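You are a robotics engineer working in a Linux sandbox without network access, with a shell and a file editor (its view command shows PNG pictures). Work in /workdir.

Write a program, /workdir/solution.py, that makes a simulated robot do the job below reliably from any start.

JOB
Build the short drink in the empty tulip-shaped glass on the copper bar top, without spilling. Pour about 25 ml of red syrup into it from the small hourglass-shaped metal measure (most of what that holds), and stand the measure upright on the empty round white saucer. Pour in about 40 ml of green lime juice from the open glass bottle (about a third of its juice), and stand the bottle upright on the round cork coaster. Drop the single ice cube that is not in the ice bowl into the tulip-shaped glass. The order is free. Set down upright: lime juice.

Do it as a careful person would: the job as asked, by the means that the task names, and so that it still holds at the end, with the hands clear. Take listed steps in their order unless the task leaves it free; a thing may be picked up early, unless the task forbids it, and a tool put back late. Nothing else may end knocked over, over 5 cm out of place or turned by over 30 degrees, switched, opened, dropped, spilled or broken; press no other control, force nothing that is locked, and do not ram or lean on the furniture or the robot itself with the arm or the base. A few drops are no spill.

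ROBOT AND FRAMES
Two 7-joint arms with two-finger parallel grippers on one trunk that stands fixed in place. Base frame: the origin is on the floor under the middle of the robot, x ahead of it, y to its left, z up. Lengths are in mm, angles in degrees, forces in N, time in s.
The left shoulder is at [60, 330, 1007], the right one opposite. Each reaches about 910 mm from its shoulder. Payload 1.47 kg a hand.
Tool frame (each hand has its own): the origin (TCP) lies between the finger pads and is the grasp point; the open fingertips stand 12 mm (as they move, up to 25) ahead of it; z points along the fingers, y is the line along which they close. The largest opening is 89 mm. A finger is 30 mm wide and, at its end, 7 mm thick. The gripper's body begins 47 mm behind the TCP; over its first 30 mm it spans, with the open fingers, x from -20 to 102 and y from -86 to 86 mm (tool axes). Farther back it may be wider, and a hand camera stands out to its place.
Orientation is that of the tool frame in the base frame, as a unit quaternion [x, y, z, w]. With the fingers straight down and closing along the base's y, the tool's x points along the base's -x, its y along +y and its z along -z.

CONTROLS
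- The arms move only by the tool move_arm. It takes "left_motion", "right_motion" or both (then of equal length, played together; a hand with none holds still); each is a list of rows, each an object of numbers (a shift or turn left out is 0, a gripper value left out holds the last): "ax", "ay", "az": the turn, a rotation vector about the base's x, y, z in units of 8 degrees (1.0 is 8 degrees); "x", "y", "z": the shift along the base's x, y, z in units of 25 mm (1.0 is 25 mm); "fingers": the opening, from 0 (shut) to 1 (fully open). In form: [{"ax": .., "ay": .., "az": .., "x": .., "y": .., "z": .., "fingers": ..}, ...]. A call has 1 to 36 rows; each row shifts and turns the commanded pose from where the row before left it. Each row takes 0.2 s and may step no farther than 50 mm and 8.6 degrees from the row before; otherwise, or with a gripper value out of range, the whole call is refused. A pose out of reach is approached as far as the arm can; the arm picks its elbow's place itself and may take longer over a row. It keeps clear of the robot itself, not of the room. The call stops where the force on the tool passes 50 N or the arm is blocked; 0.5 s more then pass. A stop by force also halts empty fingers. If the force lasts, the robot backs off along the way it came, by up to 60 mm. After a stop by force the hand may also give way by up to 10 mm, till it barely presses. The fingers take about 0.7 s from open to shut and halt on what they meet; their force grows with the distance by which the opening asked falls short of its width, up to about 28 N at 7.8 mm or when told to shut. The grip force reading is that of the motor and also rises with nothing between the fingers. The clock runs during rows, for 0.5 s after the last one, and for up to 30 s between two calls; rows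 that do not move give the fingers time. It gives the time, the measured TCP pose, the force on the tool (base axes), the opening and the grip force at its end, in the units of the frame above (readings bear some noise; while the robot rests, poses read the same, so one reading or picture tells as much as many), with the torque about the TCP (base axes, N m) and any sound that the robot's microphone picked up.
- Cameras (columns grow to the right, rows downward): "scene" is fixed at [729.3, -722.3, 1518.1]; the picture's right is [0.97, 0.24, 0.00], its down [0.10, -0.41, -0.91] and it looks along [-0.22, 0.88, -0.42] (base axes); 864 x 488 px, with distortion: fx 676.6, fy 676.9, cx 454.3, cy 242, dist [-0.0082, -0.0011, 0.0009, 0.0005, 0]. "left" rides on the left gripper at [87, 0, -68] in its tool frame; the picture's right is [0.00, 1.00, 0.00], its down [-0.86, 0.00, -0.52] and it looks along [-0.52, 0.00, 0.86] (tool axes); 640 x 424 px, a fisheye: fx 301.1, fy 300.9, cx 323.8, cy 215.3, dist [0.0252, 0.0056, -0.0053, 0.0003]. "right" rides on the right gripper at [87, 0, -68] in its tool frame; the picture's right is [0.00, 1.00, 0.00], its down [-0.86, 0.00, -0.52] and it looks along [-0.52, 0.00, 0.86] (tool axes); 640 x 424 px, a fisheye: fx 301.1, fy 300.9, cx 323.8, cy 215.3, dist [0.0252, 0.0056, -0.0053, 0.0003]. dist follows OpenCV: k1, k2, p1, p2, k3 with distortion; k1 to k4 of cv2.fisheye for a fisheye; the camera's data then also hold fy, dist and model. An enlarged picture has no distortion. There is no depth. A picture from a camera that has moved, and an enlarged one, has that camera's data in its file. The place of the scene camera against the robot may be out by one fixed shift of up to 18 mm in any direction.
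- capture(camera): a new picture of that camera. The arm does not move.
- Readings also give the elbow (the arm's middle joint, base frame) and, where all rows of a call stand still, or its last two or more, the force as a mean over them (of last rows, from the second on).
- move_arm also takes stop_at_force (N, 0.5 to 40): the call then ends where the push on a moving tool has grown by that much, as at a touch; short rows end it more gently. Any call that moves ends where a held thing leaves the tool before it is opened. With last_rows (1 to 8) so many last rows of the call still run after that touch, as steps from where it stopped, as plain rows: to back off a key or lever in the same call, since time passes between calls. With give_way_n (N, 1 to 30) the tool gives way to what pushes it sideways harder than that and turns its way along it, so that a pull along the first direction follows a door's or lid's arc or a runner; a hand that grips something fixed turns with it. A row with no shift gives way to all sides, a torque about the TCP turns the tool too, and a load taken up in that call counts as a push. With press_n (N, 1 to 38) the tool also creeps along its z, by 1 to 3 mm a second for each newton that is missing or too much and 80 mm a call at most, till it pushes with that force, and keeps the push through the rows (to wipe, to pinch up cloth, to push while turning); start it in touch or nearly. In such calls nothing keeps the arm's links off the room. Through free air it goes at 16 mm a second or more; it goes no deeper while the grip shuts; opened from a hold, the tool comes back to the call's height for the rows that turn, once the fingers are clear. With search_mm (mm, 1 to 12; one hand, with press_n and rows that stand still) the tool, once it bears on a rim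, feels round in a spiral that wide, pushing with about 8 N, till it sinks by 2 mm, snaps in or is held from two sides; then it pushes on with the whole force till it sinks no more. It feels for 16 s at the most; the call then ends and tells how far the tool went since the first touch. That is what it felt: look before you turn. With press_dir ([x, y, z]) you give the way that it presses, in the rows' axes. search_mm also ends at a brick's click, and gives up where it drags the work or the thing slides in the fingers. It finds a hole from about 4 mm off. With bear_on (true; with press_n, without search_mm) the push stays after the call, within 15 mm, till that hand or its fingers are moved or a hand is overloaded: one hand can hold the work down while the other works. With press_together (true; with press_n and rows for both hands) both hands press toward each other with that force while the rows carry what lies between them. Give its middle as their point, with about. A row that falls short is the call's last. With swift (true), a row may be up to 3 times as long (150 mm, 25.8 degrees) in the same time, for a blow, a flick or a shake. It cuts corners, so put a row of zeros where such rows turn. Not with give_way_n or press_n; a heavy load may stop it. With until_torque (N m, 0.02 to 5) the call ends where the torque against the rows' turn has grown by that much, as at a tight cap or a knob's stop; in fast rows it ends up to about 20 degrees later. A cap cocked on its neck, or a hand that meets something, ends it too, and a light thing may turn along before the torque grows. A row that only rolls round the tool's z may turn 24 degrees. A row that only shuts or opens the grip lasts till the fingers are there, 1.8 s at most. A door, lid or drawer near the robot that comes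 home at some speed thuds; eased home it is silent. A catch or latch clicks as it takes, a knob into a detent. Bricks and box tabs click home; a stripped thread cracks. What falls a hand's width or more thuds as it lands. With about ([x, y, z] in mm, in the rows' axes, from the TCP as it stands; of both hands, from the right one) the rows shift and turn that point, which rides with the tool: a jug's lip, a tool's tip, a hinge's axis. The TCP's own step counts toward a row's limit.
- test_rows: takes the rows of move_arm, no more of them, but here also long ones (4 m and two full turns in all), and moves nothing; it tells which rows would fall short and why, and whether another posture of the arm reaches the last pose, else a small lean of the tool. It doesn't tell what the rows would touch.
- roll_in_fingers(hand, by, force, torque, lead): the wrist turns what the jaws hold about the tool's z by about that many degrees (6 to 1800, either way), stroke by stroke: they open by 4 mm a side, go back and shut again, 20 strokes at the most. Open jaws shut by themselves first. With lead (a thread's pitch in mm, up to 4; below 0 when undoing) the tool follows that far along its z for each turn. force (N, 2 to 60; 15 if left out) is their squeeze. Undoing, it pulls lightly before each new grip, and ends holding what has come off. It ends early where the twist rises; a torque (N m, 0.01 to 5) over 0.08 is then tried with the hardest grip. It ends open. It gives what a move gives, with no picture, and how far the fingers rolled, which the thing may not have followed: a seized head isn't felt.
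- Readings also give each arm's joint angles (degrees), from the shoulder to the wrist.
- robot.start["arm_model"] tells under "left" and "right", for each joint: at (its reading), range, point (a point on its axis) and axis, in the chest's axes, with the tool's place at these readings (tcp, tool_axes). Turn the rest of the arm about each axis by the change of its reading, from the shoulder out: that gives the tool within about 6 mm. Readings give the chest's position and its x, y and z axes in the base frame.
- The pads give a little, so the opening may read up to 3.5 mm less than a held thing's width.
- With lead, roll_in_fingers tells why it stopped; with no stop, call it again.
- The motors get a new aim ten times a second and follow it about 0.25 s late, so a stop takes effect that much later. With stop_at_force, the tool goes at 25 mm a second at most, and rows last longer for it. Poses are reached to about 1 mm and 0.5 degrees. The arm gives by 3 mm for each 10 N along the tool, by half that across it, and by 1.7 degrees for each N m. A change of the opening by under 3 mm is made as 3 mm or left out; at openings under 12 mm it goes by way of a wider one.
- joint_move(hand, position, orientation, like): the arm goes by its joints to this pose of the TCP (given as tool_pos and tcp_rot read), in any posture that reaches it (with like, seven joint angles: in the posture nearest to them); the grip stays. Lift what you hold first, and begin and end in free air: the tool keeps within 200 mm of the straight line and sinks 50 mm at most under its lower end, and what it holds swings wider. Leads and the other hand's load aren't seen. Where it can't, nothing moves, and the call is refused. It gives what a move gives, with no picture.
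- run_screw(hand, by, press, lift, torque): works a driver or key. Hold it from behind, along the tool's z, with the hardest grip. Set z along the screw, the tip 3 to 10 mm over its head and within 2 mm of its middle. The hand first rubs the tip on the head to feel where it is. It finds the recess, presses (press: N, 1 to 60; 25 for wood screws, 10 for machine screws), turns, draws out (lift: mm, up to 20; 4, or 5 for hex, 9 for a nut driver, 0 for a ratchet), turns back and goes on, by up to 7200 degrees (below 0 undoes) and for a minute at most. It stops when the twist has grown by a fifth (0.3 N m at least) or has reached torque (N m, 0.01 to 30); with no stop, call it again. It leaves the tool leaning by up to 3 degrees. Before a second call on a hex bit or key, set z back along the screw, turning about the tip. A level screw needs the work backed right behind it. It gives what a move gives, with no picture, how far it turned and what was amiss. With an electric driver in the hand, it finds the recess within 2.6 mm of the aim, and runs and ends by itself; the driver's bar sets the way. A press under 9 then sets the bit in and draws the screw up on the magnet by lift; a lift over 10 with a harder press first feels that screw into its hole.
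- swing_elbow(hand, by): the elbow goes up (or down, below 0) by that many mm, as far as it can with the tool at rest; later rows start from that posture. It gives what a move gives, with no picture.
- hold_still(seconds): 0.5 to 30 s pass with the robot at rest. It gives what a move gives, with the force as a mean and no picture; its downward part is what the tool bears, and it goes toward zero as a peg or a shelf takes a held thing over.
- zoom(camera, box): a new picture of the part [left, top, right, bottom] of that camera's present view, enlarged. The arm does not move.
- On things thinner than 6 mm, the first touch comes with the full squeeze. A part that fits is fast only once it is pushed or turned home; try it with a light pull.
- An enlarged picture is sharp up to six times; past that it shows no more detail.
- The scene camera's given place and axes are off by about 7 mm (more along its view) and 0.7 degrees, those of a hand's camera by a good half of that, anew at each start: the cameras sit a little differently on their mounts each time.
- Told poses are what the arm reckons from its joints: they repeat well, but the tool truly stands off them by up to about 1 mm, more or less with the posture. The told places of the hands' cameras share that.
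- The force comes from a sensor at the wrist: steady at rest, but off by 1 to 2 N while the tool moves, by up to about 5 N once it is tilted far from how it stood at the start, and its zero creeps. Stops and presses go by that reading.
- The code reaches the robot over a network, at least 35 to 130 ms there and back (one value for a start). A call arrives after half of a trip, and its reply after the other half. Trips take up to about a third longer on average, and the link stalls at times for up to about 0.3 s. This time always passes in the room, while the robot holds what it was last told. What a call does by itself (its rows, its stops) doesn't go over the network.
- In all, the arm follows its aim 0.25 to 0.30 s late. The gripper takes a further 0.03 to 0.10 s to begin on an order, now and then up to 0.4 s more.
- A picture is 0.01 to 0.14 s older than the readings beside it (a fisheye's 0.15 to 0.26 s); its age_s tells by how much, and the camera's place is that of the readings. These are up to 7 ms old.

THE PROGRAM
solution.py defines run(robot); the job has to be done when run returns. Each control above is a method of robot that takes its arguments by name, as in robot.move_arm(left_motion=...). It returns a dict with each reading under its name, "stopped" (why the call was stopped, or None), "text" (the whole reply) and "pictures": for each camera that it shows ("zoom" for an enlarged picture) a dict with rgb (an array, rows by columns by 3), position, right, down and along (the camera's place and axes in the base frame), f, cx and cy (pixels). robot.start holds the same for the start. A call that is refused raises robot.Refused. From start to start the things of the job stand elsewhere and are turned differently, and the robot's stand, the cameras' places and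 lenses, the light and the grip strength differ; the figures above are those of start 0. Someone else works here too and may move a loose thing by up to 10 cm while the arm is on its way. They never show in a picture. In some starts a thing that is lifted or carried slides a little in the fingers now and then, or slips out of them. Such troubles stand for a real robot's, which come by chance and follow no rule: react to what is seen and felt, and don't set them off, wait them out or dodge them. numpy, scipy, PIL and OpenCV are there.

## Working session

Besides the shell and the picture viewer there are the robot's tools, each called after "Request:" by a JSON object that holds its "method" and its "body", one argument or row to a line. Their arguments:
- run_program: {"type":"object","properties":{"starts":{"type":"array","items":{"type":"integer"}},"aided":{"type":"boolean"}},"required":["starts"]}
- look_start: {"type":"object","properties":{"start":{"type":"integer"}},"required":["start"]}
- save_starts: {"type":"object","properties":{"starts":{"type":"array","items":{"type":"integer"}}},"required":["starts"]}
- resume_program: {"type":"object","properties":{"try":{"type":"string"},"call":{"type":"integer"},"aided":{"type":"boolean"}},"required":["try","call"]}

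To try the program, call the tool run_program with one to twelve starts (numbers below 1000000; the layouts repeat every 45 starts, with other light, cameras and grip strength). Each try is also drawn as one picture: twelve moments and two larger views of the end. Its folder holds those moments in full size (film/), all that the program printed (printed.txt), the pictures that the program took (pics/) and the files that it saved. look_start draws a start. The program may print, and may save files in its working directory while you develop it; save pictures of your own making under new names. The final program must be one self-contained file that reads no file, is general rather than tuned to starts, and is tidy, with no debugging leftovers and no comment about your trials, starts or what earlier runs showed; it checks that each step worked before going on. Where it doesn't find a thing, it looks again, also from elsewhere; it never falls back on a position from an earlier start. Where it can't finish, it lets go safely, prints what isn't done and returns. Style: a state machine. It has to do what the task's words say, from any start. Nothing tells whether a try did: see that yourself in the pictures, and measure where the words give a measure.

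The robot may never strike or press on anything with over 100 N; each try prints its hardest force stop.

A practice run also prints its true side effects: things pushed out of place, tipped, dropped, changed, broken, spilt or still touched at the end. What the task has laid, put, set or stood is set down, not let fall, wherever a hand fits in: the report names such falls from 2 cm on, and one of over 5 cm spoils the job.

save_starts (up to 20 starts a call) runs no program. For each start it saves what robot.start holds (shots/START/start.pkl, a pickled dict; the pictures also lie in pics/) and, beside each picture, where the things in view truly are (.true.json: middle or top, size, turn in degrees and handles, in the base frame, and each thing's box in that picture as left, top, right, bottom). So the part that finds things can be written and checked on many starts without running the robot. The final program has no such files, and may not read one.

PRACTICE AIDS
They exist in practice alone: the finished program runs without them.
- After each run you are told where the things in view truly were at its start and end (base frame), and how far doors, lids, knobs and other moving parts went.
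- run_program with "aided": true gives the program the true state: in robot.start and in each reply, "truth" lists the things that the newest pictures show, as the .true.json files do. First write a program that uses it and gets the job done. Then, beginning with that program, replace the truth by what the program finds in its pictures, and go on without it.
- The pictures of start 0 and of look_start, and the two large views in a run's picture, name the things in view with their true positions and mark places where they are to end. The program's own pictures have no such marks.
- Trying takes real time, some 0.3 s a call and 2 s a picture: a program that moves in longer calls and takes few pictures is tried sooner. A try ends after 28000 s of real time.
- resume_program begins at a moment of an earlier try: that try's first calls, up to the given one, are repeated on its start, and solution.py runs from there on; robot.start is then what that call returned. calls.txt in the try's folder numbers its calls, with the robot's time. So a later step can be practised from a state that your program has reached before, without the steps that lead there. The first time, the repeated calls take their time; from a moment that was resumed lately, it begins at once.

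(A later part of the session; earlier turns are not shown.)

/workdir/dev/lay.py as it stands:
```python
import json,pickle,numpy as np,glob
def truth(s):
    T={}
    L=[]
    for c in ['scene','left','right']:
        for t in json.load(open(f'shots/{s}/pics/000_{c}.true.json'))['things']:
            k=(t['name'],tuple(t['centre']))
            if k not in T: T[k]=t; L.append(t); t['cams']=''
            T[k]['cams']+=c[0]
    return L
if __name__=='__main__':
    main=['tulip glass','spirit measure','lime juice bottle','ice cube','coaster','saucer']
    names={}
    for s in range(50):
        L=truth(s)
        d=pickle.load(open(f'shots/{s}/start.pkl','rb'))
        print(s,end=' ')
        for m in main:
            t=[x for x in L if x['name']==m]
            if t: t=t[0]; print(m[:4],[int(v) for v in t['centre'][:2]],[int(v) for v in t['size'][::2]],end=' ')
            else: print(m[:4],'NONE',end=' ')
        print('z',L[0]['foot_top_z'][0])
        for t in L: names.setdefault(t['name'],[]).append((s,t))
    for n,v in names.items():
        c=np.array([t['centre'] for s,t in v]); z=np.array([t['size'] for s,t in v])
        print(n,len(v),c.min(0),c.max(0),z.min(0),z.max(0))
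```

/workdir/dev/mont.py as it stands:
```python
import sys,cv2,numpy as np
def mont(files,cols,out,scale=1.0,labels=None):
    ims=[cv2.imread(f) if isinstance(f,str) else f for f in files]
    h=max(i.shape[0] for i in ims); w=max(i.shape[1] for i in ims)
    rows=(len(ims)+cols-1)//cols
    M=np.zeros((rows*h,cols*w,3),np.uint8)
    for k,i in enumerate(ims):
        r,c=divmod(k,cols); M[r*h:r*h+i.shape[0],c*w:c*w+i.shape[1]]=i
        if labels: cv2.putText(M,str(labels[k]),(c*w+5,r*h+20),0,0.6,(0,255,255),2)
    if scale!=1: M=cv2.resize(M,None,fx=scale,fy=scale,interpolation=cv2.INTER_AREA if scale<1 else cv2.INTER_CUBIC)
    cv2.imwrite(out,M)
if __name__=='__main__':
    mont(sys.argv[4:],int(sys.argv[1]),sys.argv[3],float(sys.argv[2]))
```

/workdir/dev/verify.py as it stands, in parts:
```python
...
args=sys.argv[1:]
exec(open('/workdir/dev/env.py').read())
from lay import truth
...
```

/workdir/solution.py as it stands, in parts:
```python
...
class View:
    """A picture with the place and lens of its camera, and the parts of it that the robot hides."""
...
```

View /workdir/view/b.png

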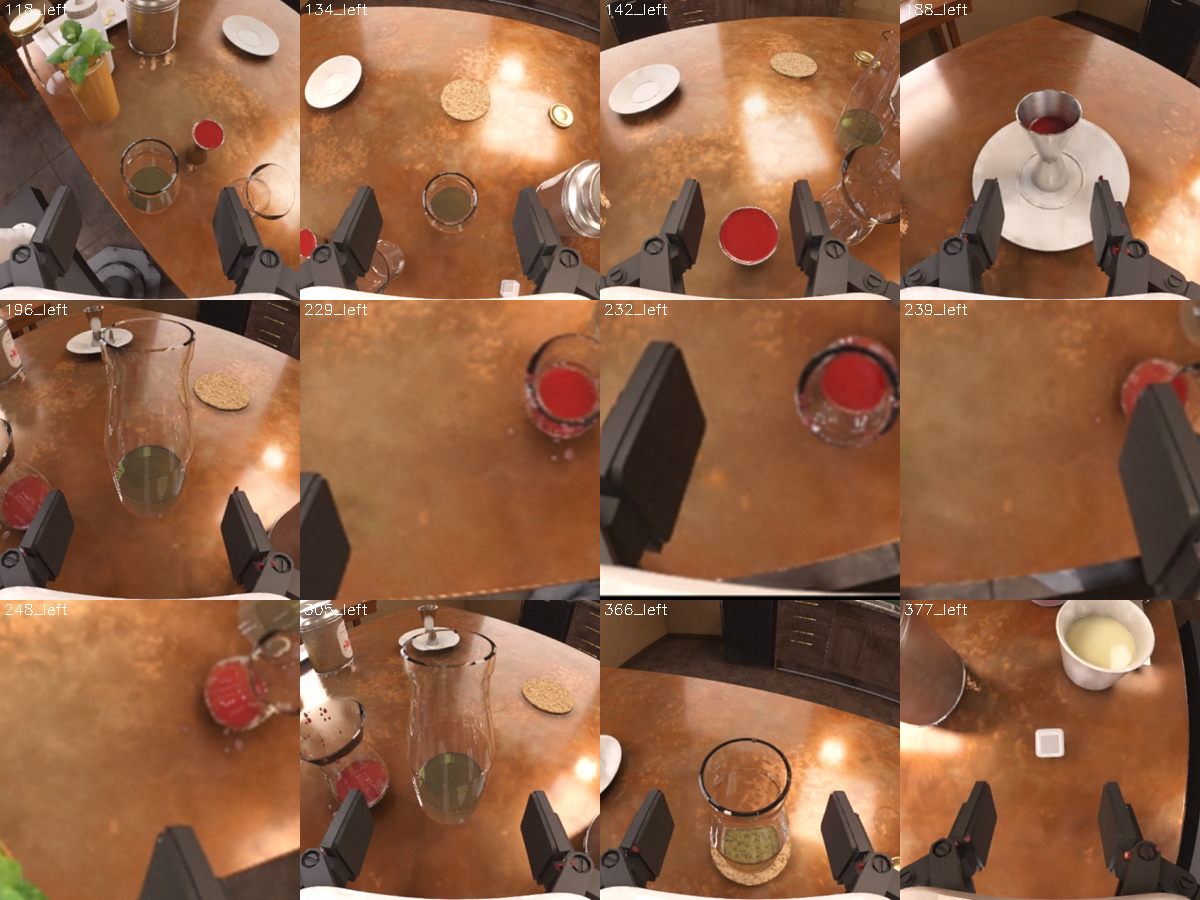

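View /workdir/view/a.png

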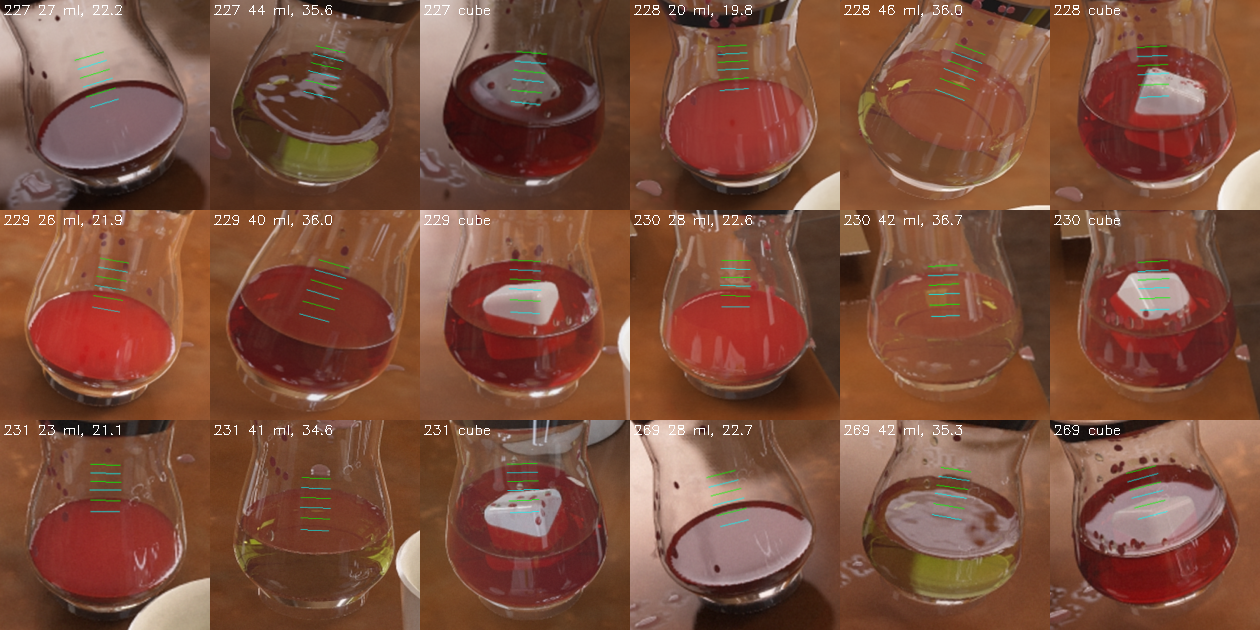

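Request:
{"method": "run_program", "body": {
  "starts": [232,233,234,241,249,255]
}}

```text
start 232: the program ran to its end; ended at 426 s after 233 calls; force stops 0; side effects: none; picture: runs/095_start232/film.png
truly, at the start (base frame, mm): spirit measure middle [570.0, -37.0, 984.0], turned 71.0 degrees; tulip glass middle [530.0, -128.0, 995.0], turned -119.0 degrees; saucer middle [707.0, 249.0, 950.0], turned 18.0 degrees; lime juice bottle middle [395.0, 166.0, 1025.0], turned -23.0 degrees; coaster middle [781.0, -19.0, 943.0], turned 27.0 degrees; ice cube middle [413.0, -27.0, 952.0], turned 30.0 degrees; mint sprig middle [438.0, 340.0, 1106.0], turned 64.0 degrees; nozzle cap middle [525.0, -338.0, 1113.0], turned 90.0 degrees; long mocktail middle [438.0, 340.0, 1018.0], turned 90.0 degrees; bottle cap middle [406.0, 466.0, 1106.0], turned 100.0 degrees; juice cup middle [472.0, -232.0, 975.0], turned 90.0 degrees; nozzle cap middle [489.0, 436.0, 1113.0], turned 90.0 degrees; hibiscus syrup bottle middle [525.0, -338.0, 1021.0], turned 90.0 degrees; cocktail strainer middle [418.0, -321.0, 947.0], turned 90.0 degrees; tin lid middle [666.0, -206.0, 1085.0], turned 118.0 degrees
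truly, at the end (base frame, mm): spirit measure middle [707.0, 252.0, 990.0], turned 129.0 degrees; tulip glass middle [530.0, -128.0, 995.0], turned -119.0 degrees; saucer middle [707.0, 249.0, 950.0], turned 18.0 degrees; lime juice bottle middle [782.0, -19.0, 1030.0], turned -95.0 degrees; coaster middle [781.0, -19.0, 943.0], turned 27.0 degrees; bottle cap middle [406.0, 466.0, 1106.0], turned 100.0 degrees; tea carafe middle [460.0, -710.0, 1065.0], turned 90.0 degrees; nozzle cap middle [489.0, 436.0, 1113.0], turned 90.0 degrees; shaker top middle [450.0, -585.0, 1004.0], turned 90.0 degrees; steel straw middle [435.0, -830.0, 1043.0], turned 108.0 degrees; steel straw middle [440.0, -838.0, 1043.0], turned -38.0 degrees; tin lid middle [627.0, 435.0, 1085.0], turned 59.0 degrees; steel straw middle [415.0, -860.0, 1044.0], turned -144.0 degrees; highball glass middle [630.0, -685.0, 1018.0], turned 90.0 degrees; shaker tin middle [515.0, -470.0, 1027.0], turned 90.0 degrees; nozzle cap middle [525.0, -338.0, 1113.0], turned 90.0 degrees

start 233: the program ran to its end; ended at 429 s after 235 calls; force stops 0; side effects: none; picture: runs/095_start233/film.png
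truly, at the start (base frame, mm): spirit measure middle [668.0, 279.0, 984.0], turned 142.0 degrees; tulip glass middle [403.0, 0.0, 995.0], turned 76.0 degrees; saucer middle [835.0, 270.0, 950.0], turned 104.0 degrees; lime juice bottle middle [471.0, 204.0, 1025.0], turned -42.0 degrees; coaster middle [875.0, 45.0, 943.0], turned 134.0 degrees; ice cube middle [531.0, 61.0, 952.0], turned -74.0 degrees; bottle cap middle [406.0, 466.0, 1106.0], turned 100.0 degrees; nozzle cap middle [489.0, 436.0, 1113.0], turned 90.0 degrees; glass bottle middle [406.0, 466.0, 1025.0], turned 100.0 degrees; mint sprig middle [438.0, 340.0, 1106.0], turned 64.0 degrees; juice cup middle [472.0, -232.0, 975.0], turned 90.0 degrees; nozzle cap middle [525.0, -338.0, 1113.0], turned 90.0 degrees; tea syrup bottle middle [489.0, 436.0, 1021.0], turned 90.0 degrees; tin lid middle [666.0, -206.0, 1085.0], turned 118.0 degrees; lime middle [495.0, 591.0, 968.0], turned 93.0 degrees; hibiscus syrup bottle middle [525.0, -338.0, 1021.0], turned 90.0 degrees
truly, at the end (base frame, mm): spirit measure middle [834.0, 271.0, 990.0], turned 92.0 degrees; tulip glass middle [403.0, 0.0, 995.0], turned 76.0 degrees; saucer middle [835.0, 270.0, 950.0], turned 104.0 degrees; lime juice bottle middle [876.0, 45.0, 1030.0], turned -62.0 degrees; coaster middle [875.0, 45.0, 943.0], turned 134.0 degrees; bottle cap middle [406.0, 466.0, 1106.0], turned 100.0 degrees; tea carafe middle [460.0, -710.0, 1065.0], turned 90.0 degrees; nozzle cap middle [489.0, 436.0, 1113.0], turned 90.0 degrees; shaker top middle [450.0, -585.0, 1004.0], turned 90.0 degrees; steel straw middle [435.0, -830.0, 1043.0], turned 108.0 degrees; steel straw middle [440.0, -838.0, 1043.0], turned -38.0 degrees; tin lid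 middle [627.0, 435.0, 1085.0], turned 59.0 degrees; highball glass middle [630.0, -685.0, 1018.0], turned 90.0 degrees; steel straw middle [414.0, -860.0, 1044.0], turned -144.0 degrees; shaker tin middle [515.0, -470.0, 1027.0], turned 90.0 degrees; nozzle cap middle [525.0, -338.0, 1113.0], turned 90.0 degrees
truly, parts that move: tea cupboard drawer slides from 0 (shut) to 475 (open) mm: 0 at the start, 0 to 0 on the way, 0 at the end

start 234: the program ran to its end; ended at 650 s after 373 calls; force stops 0; side effects: none; picture: runs/095_start234/film.png
truly, at the start (base frame, mm): spirit measure middle [568.0, -54.0, 984.0], turned 161.0 degrees; tulip glass middle [735.0, -1.0, 995.0], turned 141.0 degrees; saucer middle [919.0, 179.0, 950.0], turned 96.0 degrees; lime juice bottle middle [595.0, 191.0, 1025.0], turned -137.0 degrees; coaster middle [871.0, -16.0, 943.0], turned -130.0 degrees; ice cube middle [537.0, -120.0, 952.0], turned 20.0 degrees; mint sprig middle [588.0, 340.0, 1106.0], turned 64.0 degrees; bottle cap middle [556.0, 466.0, 1106.0], turned 100.0 degrees; long mocktail middle [588.0, 340.0, 1018.0], turned 90.0 degrees; nozzle cap middle [639.0, 436.0, 1113.0], turned 90.0 degrees; glass bottle middle [556.0, 466.0, 1025.0], turned 100.0 degrees
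truly, at the end (base frame, mm): spirit measure middle [917.0, 181.0, 990.0], turned 136.0 degrees; tulip glass middle [735.0, -1.0, 995.0], turned 141.0 degrees; saucer middle [919.0, 179.0, 950.0], turned 96.0 degrees; lime juice bottle middle [871.0, -13.0, 1030.0], turned 118.0 degrees; coaster middle [871.0, -16.0, 943.0], turned -130.0 degrees; ice cube middle [733.0, -1.0, 972.0], turned -16.0 degrees; bottle cap middle [556.0, 466.0, 1106.0], turned 100.0 degrees; tea carafe middle [610.0, -710.0, 1065.0], turned 90.0 degrees; nozzle cap middle [639.0, 436.0, 1113.0], turned 90.0 degrees; steel straw middle [585.0, -830.0, 1043.0], turned 108.0 degrees; shaker top middle [600.0, -585.0, 1004.0], turned 90.0 degrees; steel straw middle [590.0, -838.0, 1043.0], turned -38.0 degrees; steel straw middle [564.0, -860.0, 1044.0], turned -144.0 degrees; glass bottle middle [556.0, 466.0, 1025.0], turned 100.0 degrees; straw pot middle [575.0, -845.0, 1002.0], turned 90.0 degrees; mint sprig middle [588.0, 340.0, 1106.0], turned 64.0 degrees
Setback in state TAKE: the bottle is not seen where it was.

start 241: the program ran to its end; ended at 594 s after 341 calls; force stops 0; side effects: none; picture: runs/095_start241/film.png
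truly, at the start (base frame, mm): spirit measure middle [562.0, 211.0, 984.0], turned -135.0 degrees; tulip glass middle [487.0, -58.0, 995.0], turned -65.0 degrees; saucer middle [866.0, 36.0, 950.0], turned -127.0 degrees; lime juice bottle middle [570.0, 314.0, 1025.0], turned 63.0 degrees; coaster middle [663.0, 102.0, 943.0], turned -105.0 degrees; ice cube middle [567.0, 76.0, 952.0], turned 136.0 degrees; mint sprig middle [438.0, 390.0, 1106.0], turned 64.0 degrees; nozzle cap middle [525.0, -288.0, 1113.0], turned 90.0 degrees; juice cup middle [472.0, -182.0, 975.0], turned 90.0 degrees; long mocktail middle [438.0, 390.0, 1018.0], turned 90.0 degrees; bottle cap middle [406.0, 516.0, 1106.0], turned 100.0 degrees; tin lid middle [666.0, -156.0, 1085.0], turned 118.0 degrees; hibiscus syrup bottle middle [525.0, -288.0, 1021.0], turned 90.0 degrees; nozzle cap middle [489.0, 486.0, 1113.0], turned 90.0 degrees; cocktail strainer middle [418.0, -271.0, 947.0], turned 90.0 degrees
truly, at the end (base frame, mm): spirit measure middle [867.0, 37.0, 990.0], turned -161.0 degrees; tulip glass middle [487.0, -58.0, 995.0], turned -65.0 degrees; saucer middle [866.0, 36.0, 950.0], turned -127.0 degrees; lime juice bottle middle [665.0, 102.0, 1030.0], turned -21.0 degrees; coaster middle [663.0, 102.0, 943.0], turned -105.0 degrees; bottle cap middle [406.0, 516.0, 1106.0], turned 100.0 degrees; nozzle cap middle [489.0, 486.0, 1113.0], turned 90.0 degrees; tea carafe middle [460.0, -660.0, 1065.0], turned 90.0 degrees; tin lid middle [627.0, 485.0, 1085.0], turned 59.0 degrees; steel straw middle [440.0, -788.0, 1043.0], turned -38.0 degrees; steel straw middle [414.0, -810.0, 1044.0], turned -144.0 degrees; mint sprig middle [438.0, 390.0, 1106.0], turned 64.0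 degrees; shaker top middle [450.0, -535.0, 1004.0], turned 90.0 degrees; highball glass middle [630.0, -635.0, 1018.0], turned 90.0 degrees; tea syrup bottle middle [489.0, 486.0, 1021.0], turned 90.0 degrees; glass bottle middle [406.0, 516.0, 1025.0], turned 100.0 degrees
Setback in state BRING: the left arm did not get through: stopped in row 10 (left hand): the held thing left the tool; the commanded pose is now the measured one.

start 249: the program ran to its end; ended at 417 s after 237 calls; force stops 0; side effects: none; picture: runs/095_start249/film.png
truly, at the start (base frame, mm): spirit measure middle [502.0, 153.0, 984.0], turned 79.0 degrees; tulip glass middle [543.0, 43.0, 995.0], turned -10.0 degrees; saucer middle [879.0, 215.0, 950.0], turned 80.0 degrees; lime juice bottle middle [409.0, 181.0, 1025.0], turned -65.0 degrees; coaster middle [687.0, 148.0, 943.0], turned -137.0 degrees; ice cube middle [455.0, -73.0, 952.0], turned -112.0 degrees; mint sprig middle [438.0, 390.0, 1106.0], turned 64.0 degrees; bottle cap middle [406.0, 516.0, 1106.0], turned 100.0 degrees; nozzle cap middle [525.0, -288.0, 1113.0], turned 90.0 degrees; long mocktail middle [438.0, 390.0, 1018.0], turned 90.0 degrees; nozzle cap middle [489.0, 486.0, 1113.0], turned 90.0 degrees; juice cup middle [472.0, -182.0, 975.0], turned 90.0 degrees; hibiscus syrup bottle middle [525.0, -288.0, 1021.0], turned 90.0 degrees; glass bottle middle [406.0, 516.0, 1025.0], turned 100.0 degrees; tin lid middle [666.0, -156.0, 1085.0], turned 118.0 degrees; cocktail strainer middle [418.0, -271.0, 947.0], turned 90.0 degrees
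truly, at the end (base frame, mm): spirit measure middle [876.0, 217.0, 990.0], turned -160.0 degrees; tulip glass middle [543.0, 43.0, 995.0], turned -10.0 degrees; saucer middle [879.0, 215.0, 950.0], turned 80.0 degrees; lime juice bottle middle [687.0, 149.0, 1030.0], turned -94.0 degrees; coaster middle [687.0, 148.0, 943.0], turned -137.0 degrees; ice cube middle [547.0, 40.0, 972.0], turned -105.0 degrees; bottle cap middle [406.0, 516.0, 1106.0], turned 100.0 degrees; nozzle cap middle [489.0, 486.0, 1113.0], turned 90.0 degrees; tea carafe middle [460.0, -660.0, 1065.0], turned 90.0 degrees; steel straw middle [435.0, -780.0, 1043.0], turned 108.0 degrees; tin lid middle [627.0, 485.0, 1085.0], turned 59.0 degrees; steel straw middle [440.0, -788.0, 1043.0], turned -38.0 degrees; shaker top middle [450.0, -535.0, 1004.0], turned 90.0 degrees; mint sprig middle [438.0, 390.0, 1106.0], turned 64.0 degrees; highball glass middle [630.0, -635.0, 1018.0], turned 90.0 degrees; tea syrup bottle middle [489.0, 486.0, 1021.0], turned 90.0 degrees

start 255: the program ran to its end; ended at 414 s after 231 calls; force stops 0; side effects: none; picture: runs/095_start255/film.png
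truly, at the start (base frame, mm): spirit measure middle [426.0, 130.0, 984.0], turned -171.0 degrees; tulip glass middle [526.0, 117.0, 995.0], turned -86.0 degrees; saucer middle [720.0, 226.0, 950.0], turned -99.0 degrees; lime juice bottle middle [469.0, 219.0, 1025.0], turned -14.0 degrees; coaster middle [867.0, -33.0, 943.0], turned -70.0 degrees; ice cube middle [415.0, -105.0, 952.0], turned -44.0 degrees; nozzle cap middle [525.0, -288.0, 1113.0], turned 90.0 degrees; mint sprig middle [438.0, 390.0, 1106.0], turned 64.0 degrees; juice cup middle [472.0, -182.0, 975.0], turned 90.0 degrees; hibiscus syrup bottle middle [525.0, -288.0, 1021.0], turned 90.0 degrees; cocktail strainer middle [418.0, -271.0, 947.0], turned 90.0 degrees; tin lid middle [666.0, -156.0, 1085.0], turned 118.0 degrees; long mocktail middle [438.0, 390.0, 1018.0], turned 90.0 degrees; bottle cap middle [406.0, 516.0, 1106.0], turned 100.0 degrees; nozzle cap middle [489.0, 486.0, 1113.0], turned 90.0 degrees; tea tin middle [666.0, -156.0, 1015.0], turned 118.0 degrees
truly, at the end (base frame, mm): spirit measure middle [720.0, 226.0, 990.0], turned -127.0 degrees; tulip glass middle [526.0, 117.0, 995.0], turned -86.0 degrees; saucer middle [720.0, 226.0, 950.0], turned -99.0 degrees; lime juice bottle middle [868.0, -32.0, 1030.0], turned -34.0 degrees; coaster middle [867.0, -32.0, 943.0], turned -70.0 degrees; ice cube middle [528.0, 116.0, 970.0], turned -63.0 degrees; bottle cap middle [406.0, 516.0, 1106.0], turned 100.0 degrees; nozzle cap middle [489.0, 486.0, 1113.0], turned 90.0 degrees; tea carafe middle [460.0, -660.0, 1065.0], turned 90.0 degrees; tin lid middle [627.0, 485.0, 1085.0], turned 59.0 degrees; steel straw middle [435.0, -780.0, 1043.0], turned 108.0 degrees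; steel straw middle [414.0, -810.0, 1044.0], turned -144.0 degrees; mint sprig middle [438.0, 390.0, 1106.0], turned 64.0 degrees; shaker top middle [450.0, -535.0, 1004.0], turned 90.0 degrees; highball glass middle [630.0, -635.0, 1018.0], turned 90.0 degrees; tea syrup bottle middle [489.0, 486.0, 1021.0], turned 90.0 degrees
truly, parts that move: tea cupboard drawer slides from 0 (shut) to 475 (open) mm: 0 at the start, 0 to 0 on the way, 0 at the end
```

```bash
cd /workdir; export OMP_NUM_THREADS=1 OPENBLAS_NUM_THREADS=1; python3 dev/verify.py 095; cmp solution.py dev/solution_clean_v7.py && cmp solution.py runs/095_start255/solution.py && echo same; cat > /tmp/q47.py <<'EOF'
import sys,json
exec(open('/workdir/dev/env.py').read())
def load(f):
    p=json.load(open(f)); p['rgb']=cv2.imread(f[:-4]+'png')[...,::-1].copy(); return View(p,'zoom',np.array([[0,0,-5000.,1]]))
ims=[]
for f in sorted(glob.glob('/workdir/runs/095_start241/pics/*.json')):
    n=f.split('/')[-1][:-5]
    if int(n[:3])<105 or 'scene' in n or 'zoom' in n: continue
    v=load(f)
    if v.position[2]>1320: continue
    im=cv2.resize(v.rgb[:,108:532,::-1].copy(),(300,300),interpolation=cv2.INTER_CUBIC); cv2.putText(im,n,(3,14),0,0.5,(255,255,255),1); ims.append(im)
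ims=(ims+[np.zeros((300,300,3),np.uint8)]*8)[:8]
cv2.imwrite('/workdir/view/b.png',np.vstack([np.hstack(ims[i:i+4]) for i in range(0,8,4)]))
EOF
python3 /tmp/q47.py; grep -n "#" solution.py | sed 's/.*# //' | cut -c1-125 | head -70
```

```text
232 syrup 0.0->20.1 mm: 25 | juice 18.4->31.4 mm: 0 5 24 40 | before cube 31.9 mm = 61 ml | total 60
233 syrup 0.0->18.7 mm: 21 | juice 18.9->31.2 mm: 0 6 26 38 | before cube 30.0 mm = 56 ml | total 59
234 syrup 0.0->19.7 mm: 24 | juice 19.7->32.4 mm: 0 10 17 34 39 | before cube 31.8 mm = 61 ml | total 63
241 syrup 0.0->19.9 mm: 24 | juice 20.0->34.1 mm: 0 8 24 36 43 | before cube 31.0 mm = 59 ml | total 68
249 syrup 0.0->19.6 mm: 23 | juice 19.2->32.9 mm: 0 9 21 35 42 | before cube 32.4 mm = 63 ml | total 64
255 syrup 0.0->20.0 mm: 25 | juice 18.7->31.0 mm: 0 0 23 38 | before cube 30.1 mm = 56 ml | total 59
same
height of the bar top
nothing of the bar lies nearer to the robot
nothing on the bar top is taller
of the coaster, and of the well of the saucer
---------------------------------------------------------------- geometry
---------------------------------------------------------------- the things of the job
of clear glass, so that its foot is lost among other edges while it stands
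height on the thing of the lower edge of the pads
how far the fingers point below the level
how far the thing's axis lies ahead of the TCP
of the fingers on their way in
of the thing between the pads
of choosing it, at the least and at the most pitch
whether the thing's task can be done in this hold, or it can only be moved
by which it may fall short
at which it is held while the drink is gauged
of the room kept under it, this much is given up once it is seen not to have sunk
ways that it may be tipped, from the heading of the fingers, with their costs
(tilt, how far the lip is then short of the middle of the glass) pairs
range for the height of its foot, over that of the stand, when it is let go
how far from the middle of the stand it may be put
room kept under it, in case it sinks in the fingers
by the waist
steeper, where it may come to lean
by the rim, where a slip drops it
by the body
by the neck
---------------------------------------------------------------- the arms and the room they need
mm of error that a radian of error counts for
nearer to a singular posture, there is no telling where the elbow goes
Balls that cover the links of the right arm: joint, place from it in the zero posture, radius.
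the balls of the upper arm, and from the wrist to the hand
short of folding the hand onto the forearm
mirrored for the left arm
distances to the clutter, on a grid
the things of the job: where their feet are
the outline of the other arm
and the space behind
---------------------------------------------------------------- planning
room kept between the rim of the glass and what is above it
height over the support at which carrying starts and ends
---------------------------------------------------------------- moving the robot
joint moves do not stop where the upper arm is more upright than this
the hand camera looks this much below the fingers
right, down, along
an early touch counts once it is felt twice
---------------------------------------------------------------- pictures
pixels to a mm, at the most, at which outlines are sought
of the top of the drink that a floating cube covers at least
the drink stands this much higher at the wall of the glass
the body of the gripper
weights of log colours: the drink is redder and darker than the copper
not hidden by the near rim
the camera sets its exposure anew
---------------------------------------------------------------- what stands on the bar top
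height and radius of its plainest rim
(height, radius, tint against the bar top) of circles on or round it
score from which it counts as found
layers are kept as whole numbers, of which this one stands for 1
on the height of the clutter
the near edge of the bar top
leaves have few clear edges, but their colour tells
---------------------------------------------------------------- looking about
Where the camera surveys the bar top from, and where it rests: x, y on the hand's own side, z, and its pitch.
what is free whatever stands on the bar top
pictures are older than the readings, so the arm has to be at rest
---------------------------------------------------------------- one hold of a thing
between the fingers, while the thing is off its support
by which its top has turned away from the hand, as it was last seen
the opening and the place that get the hand clear, while it is round a standing thing
```

View /workdir/view/a.png

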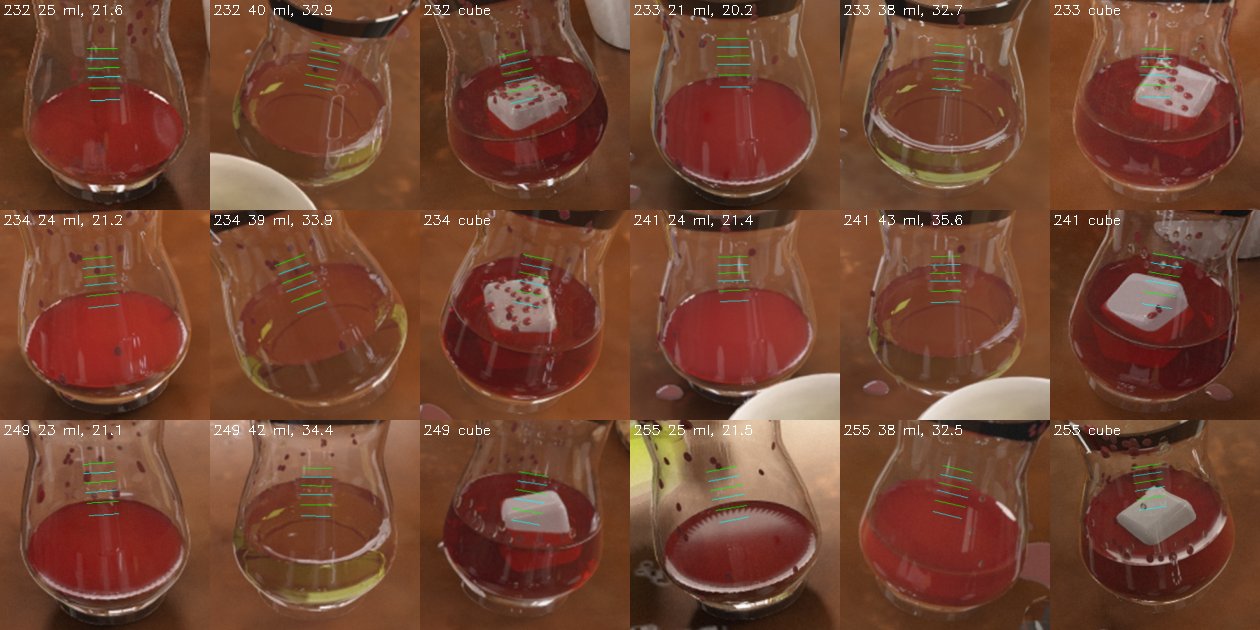

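View /workdir/view/b.png

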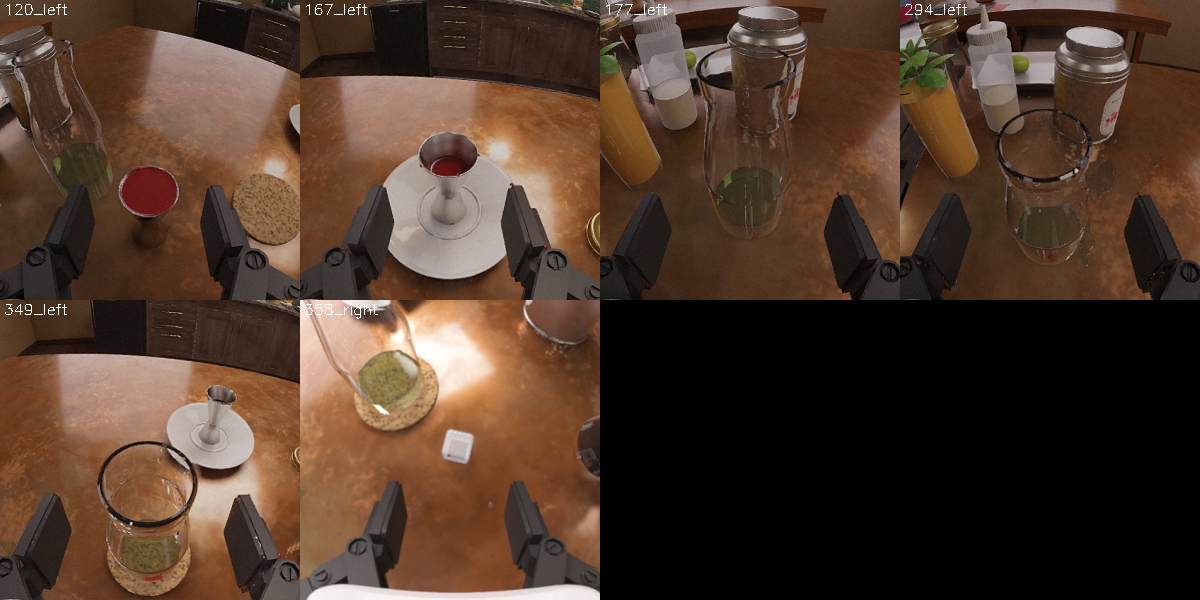

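```bash
cd /workdir && cmp solution.py dev/solution_clean_v7.py && echo "identical to tested version" && python3 -c "import ast;t=ast.parse(open('solution.py').read());print('parses; defines run:',any(isinstance(n,ast.FunctionDef) and n.name=='run' for n in t.body))" && wc -l solution.py && (grep -nE "open\(|pickle|np\.load|imread|imwrite|truth" solution.py || echo "no file access or practice aids")
```

```text
identical to tested version
parses; defines run: True
1984 solution.py
no file access or practice aids
```

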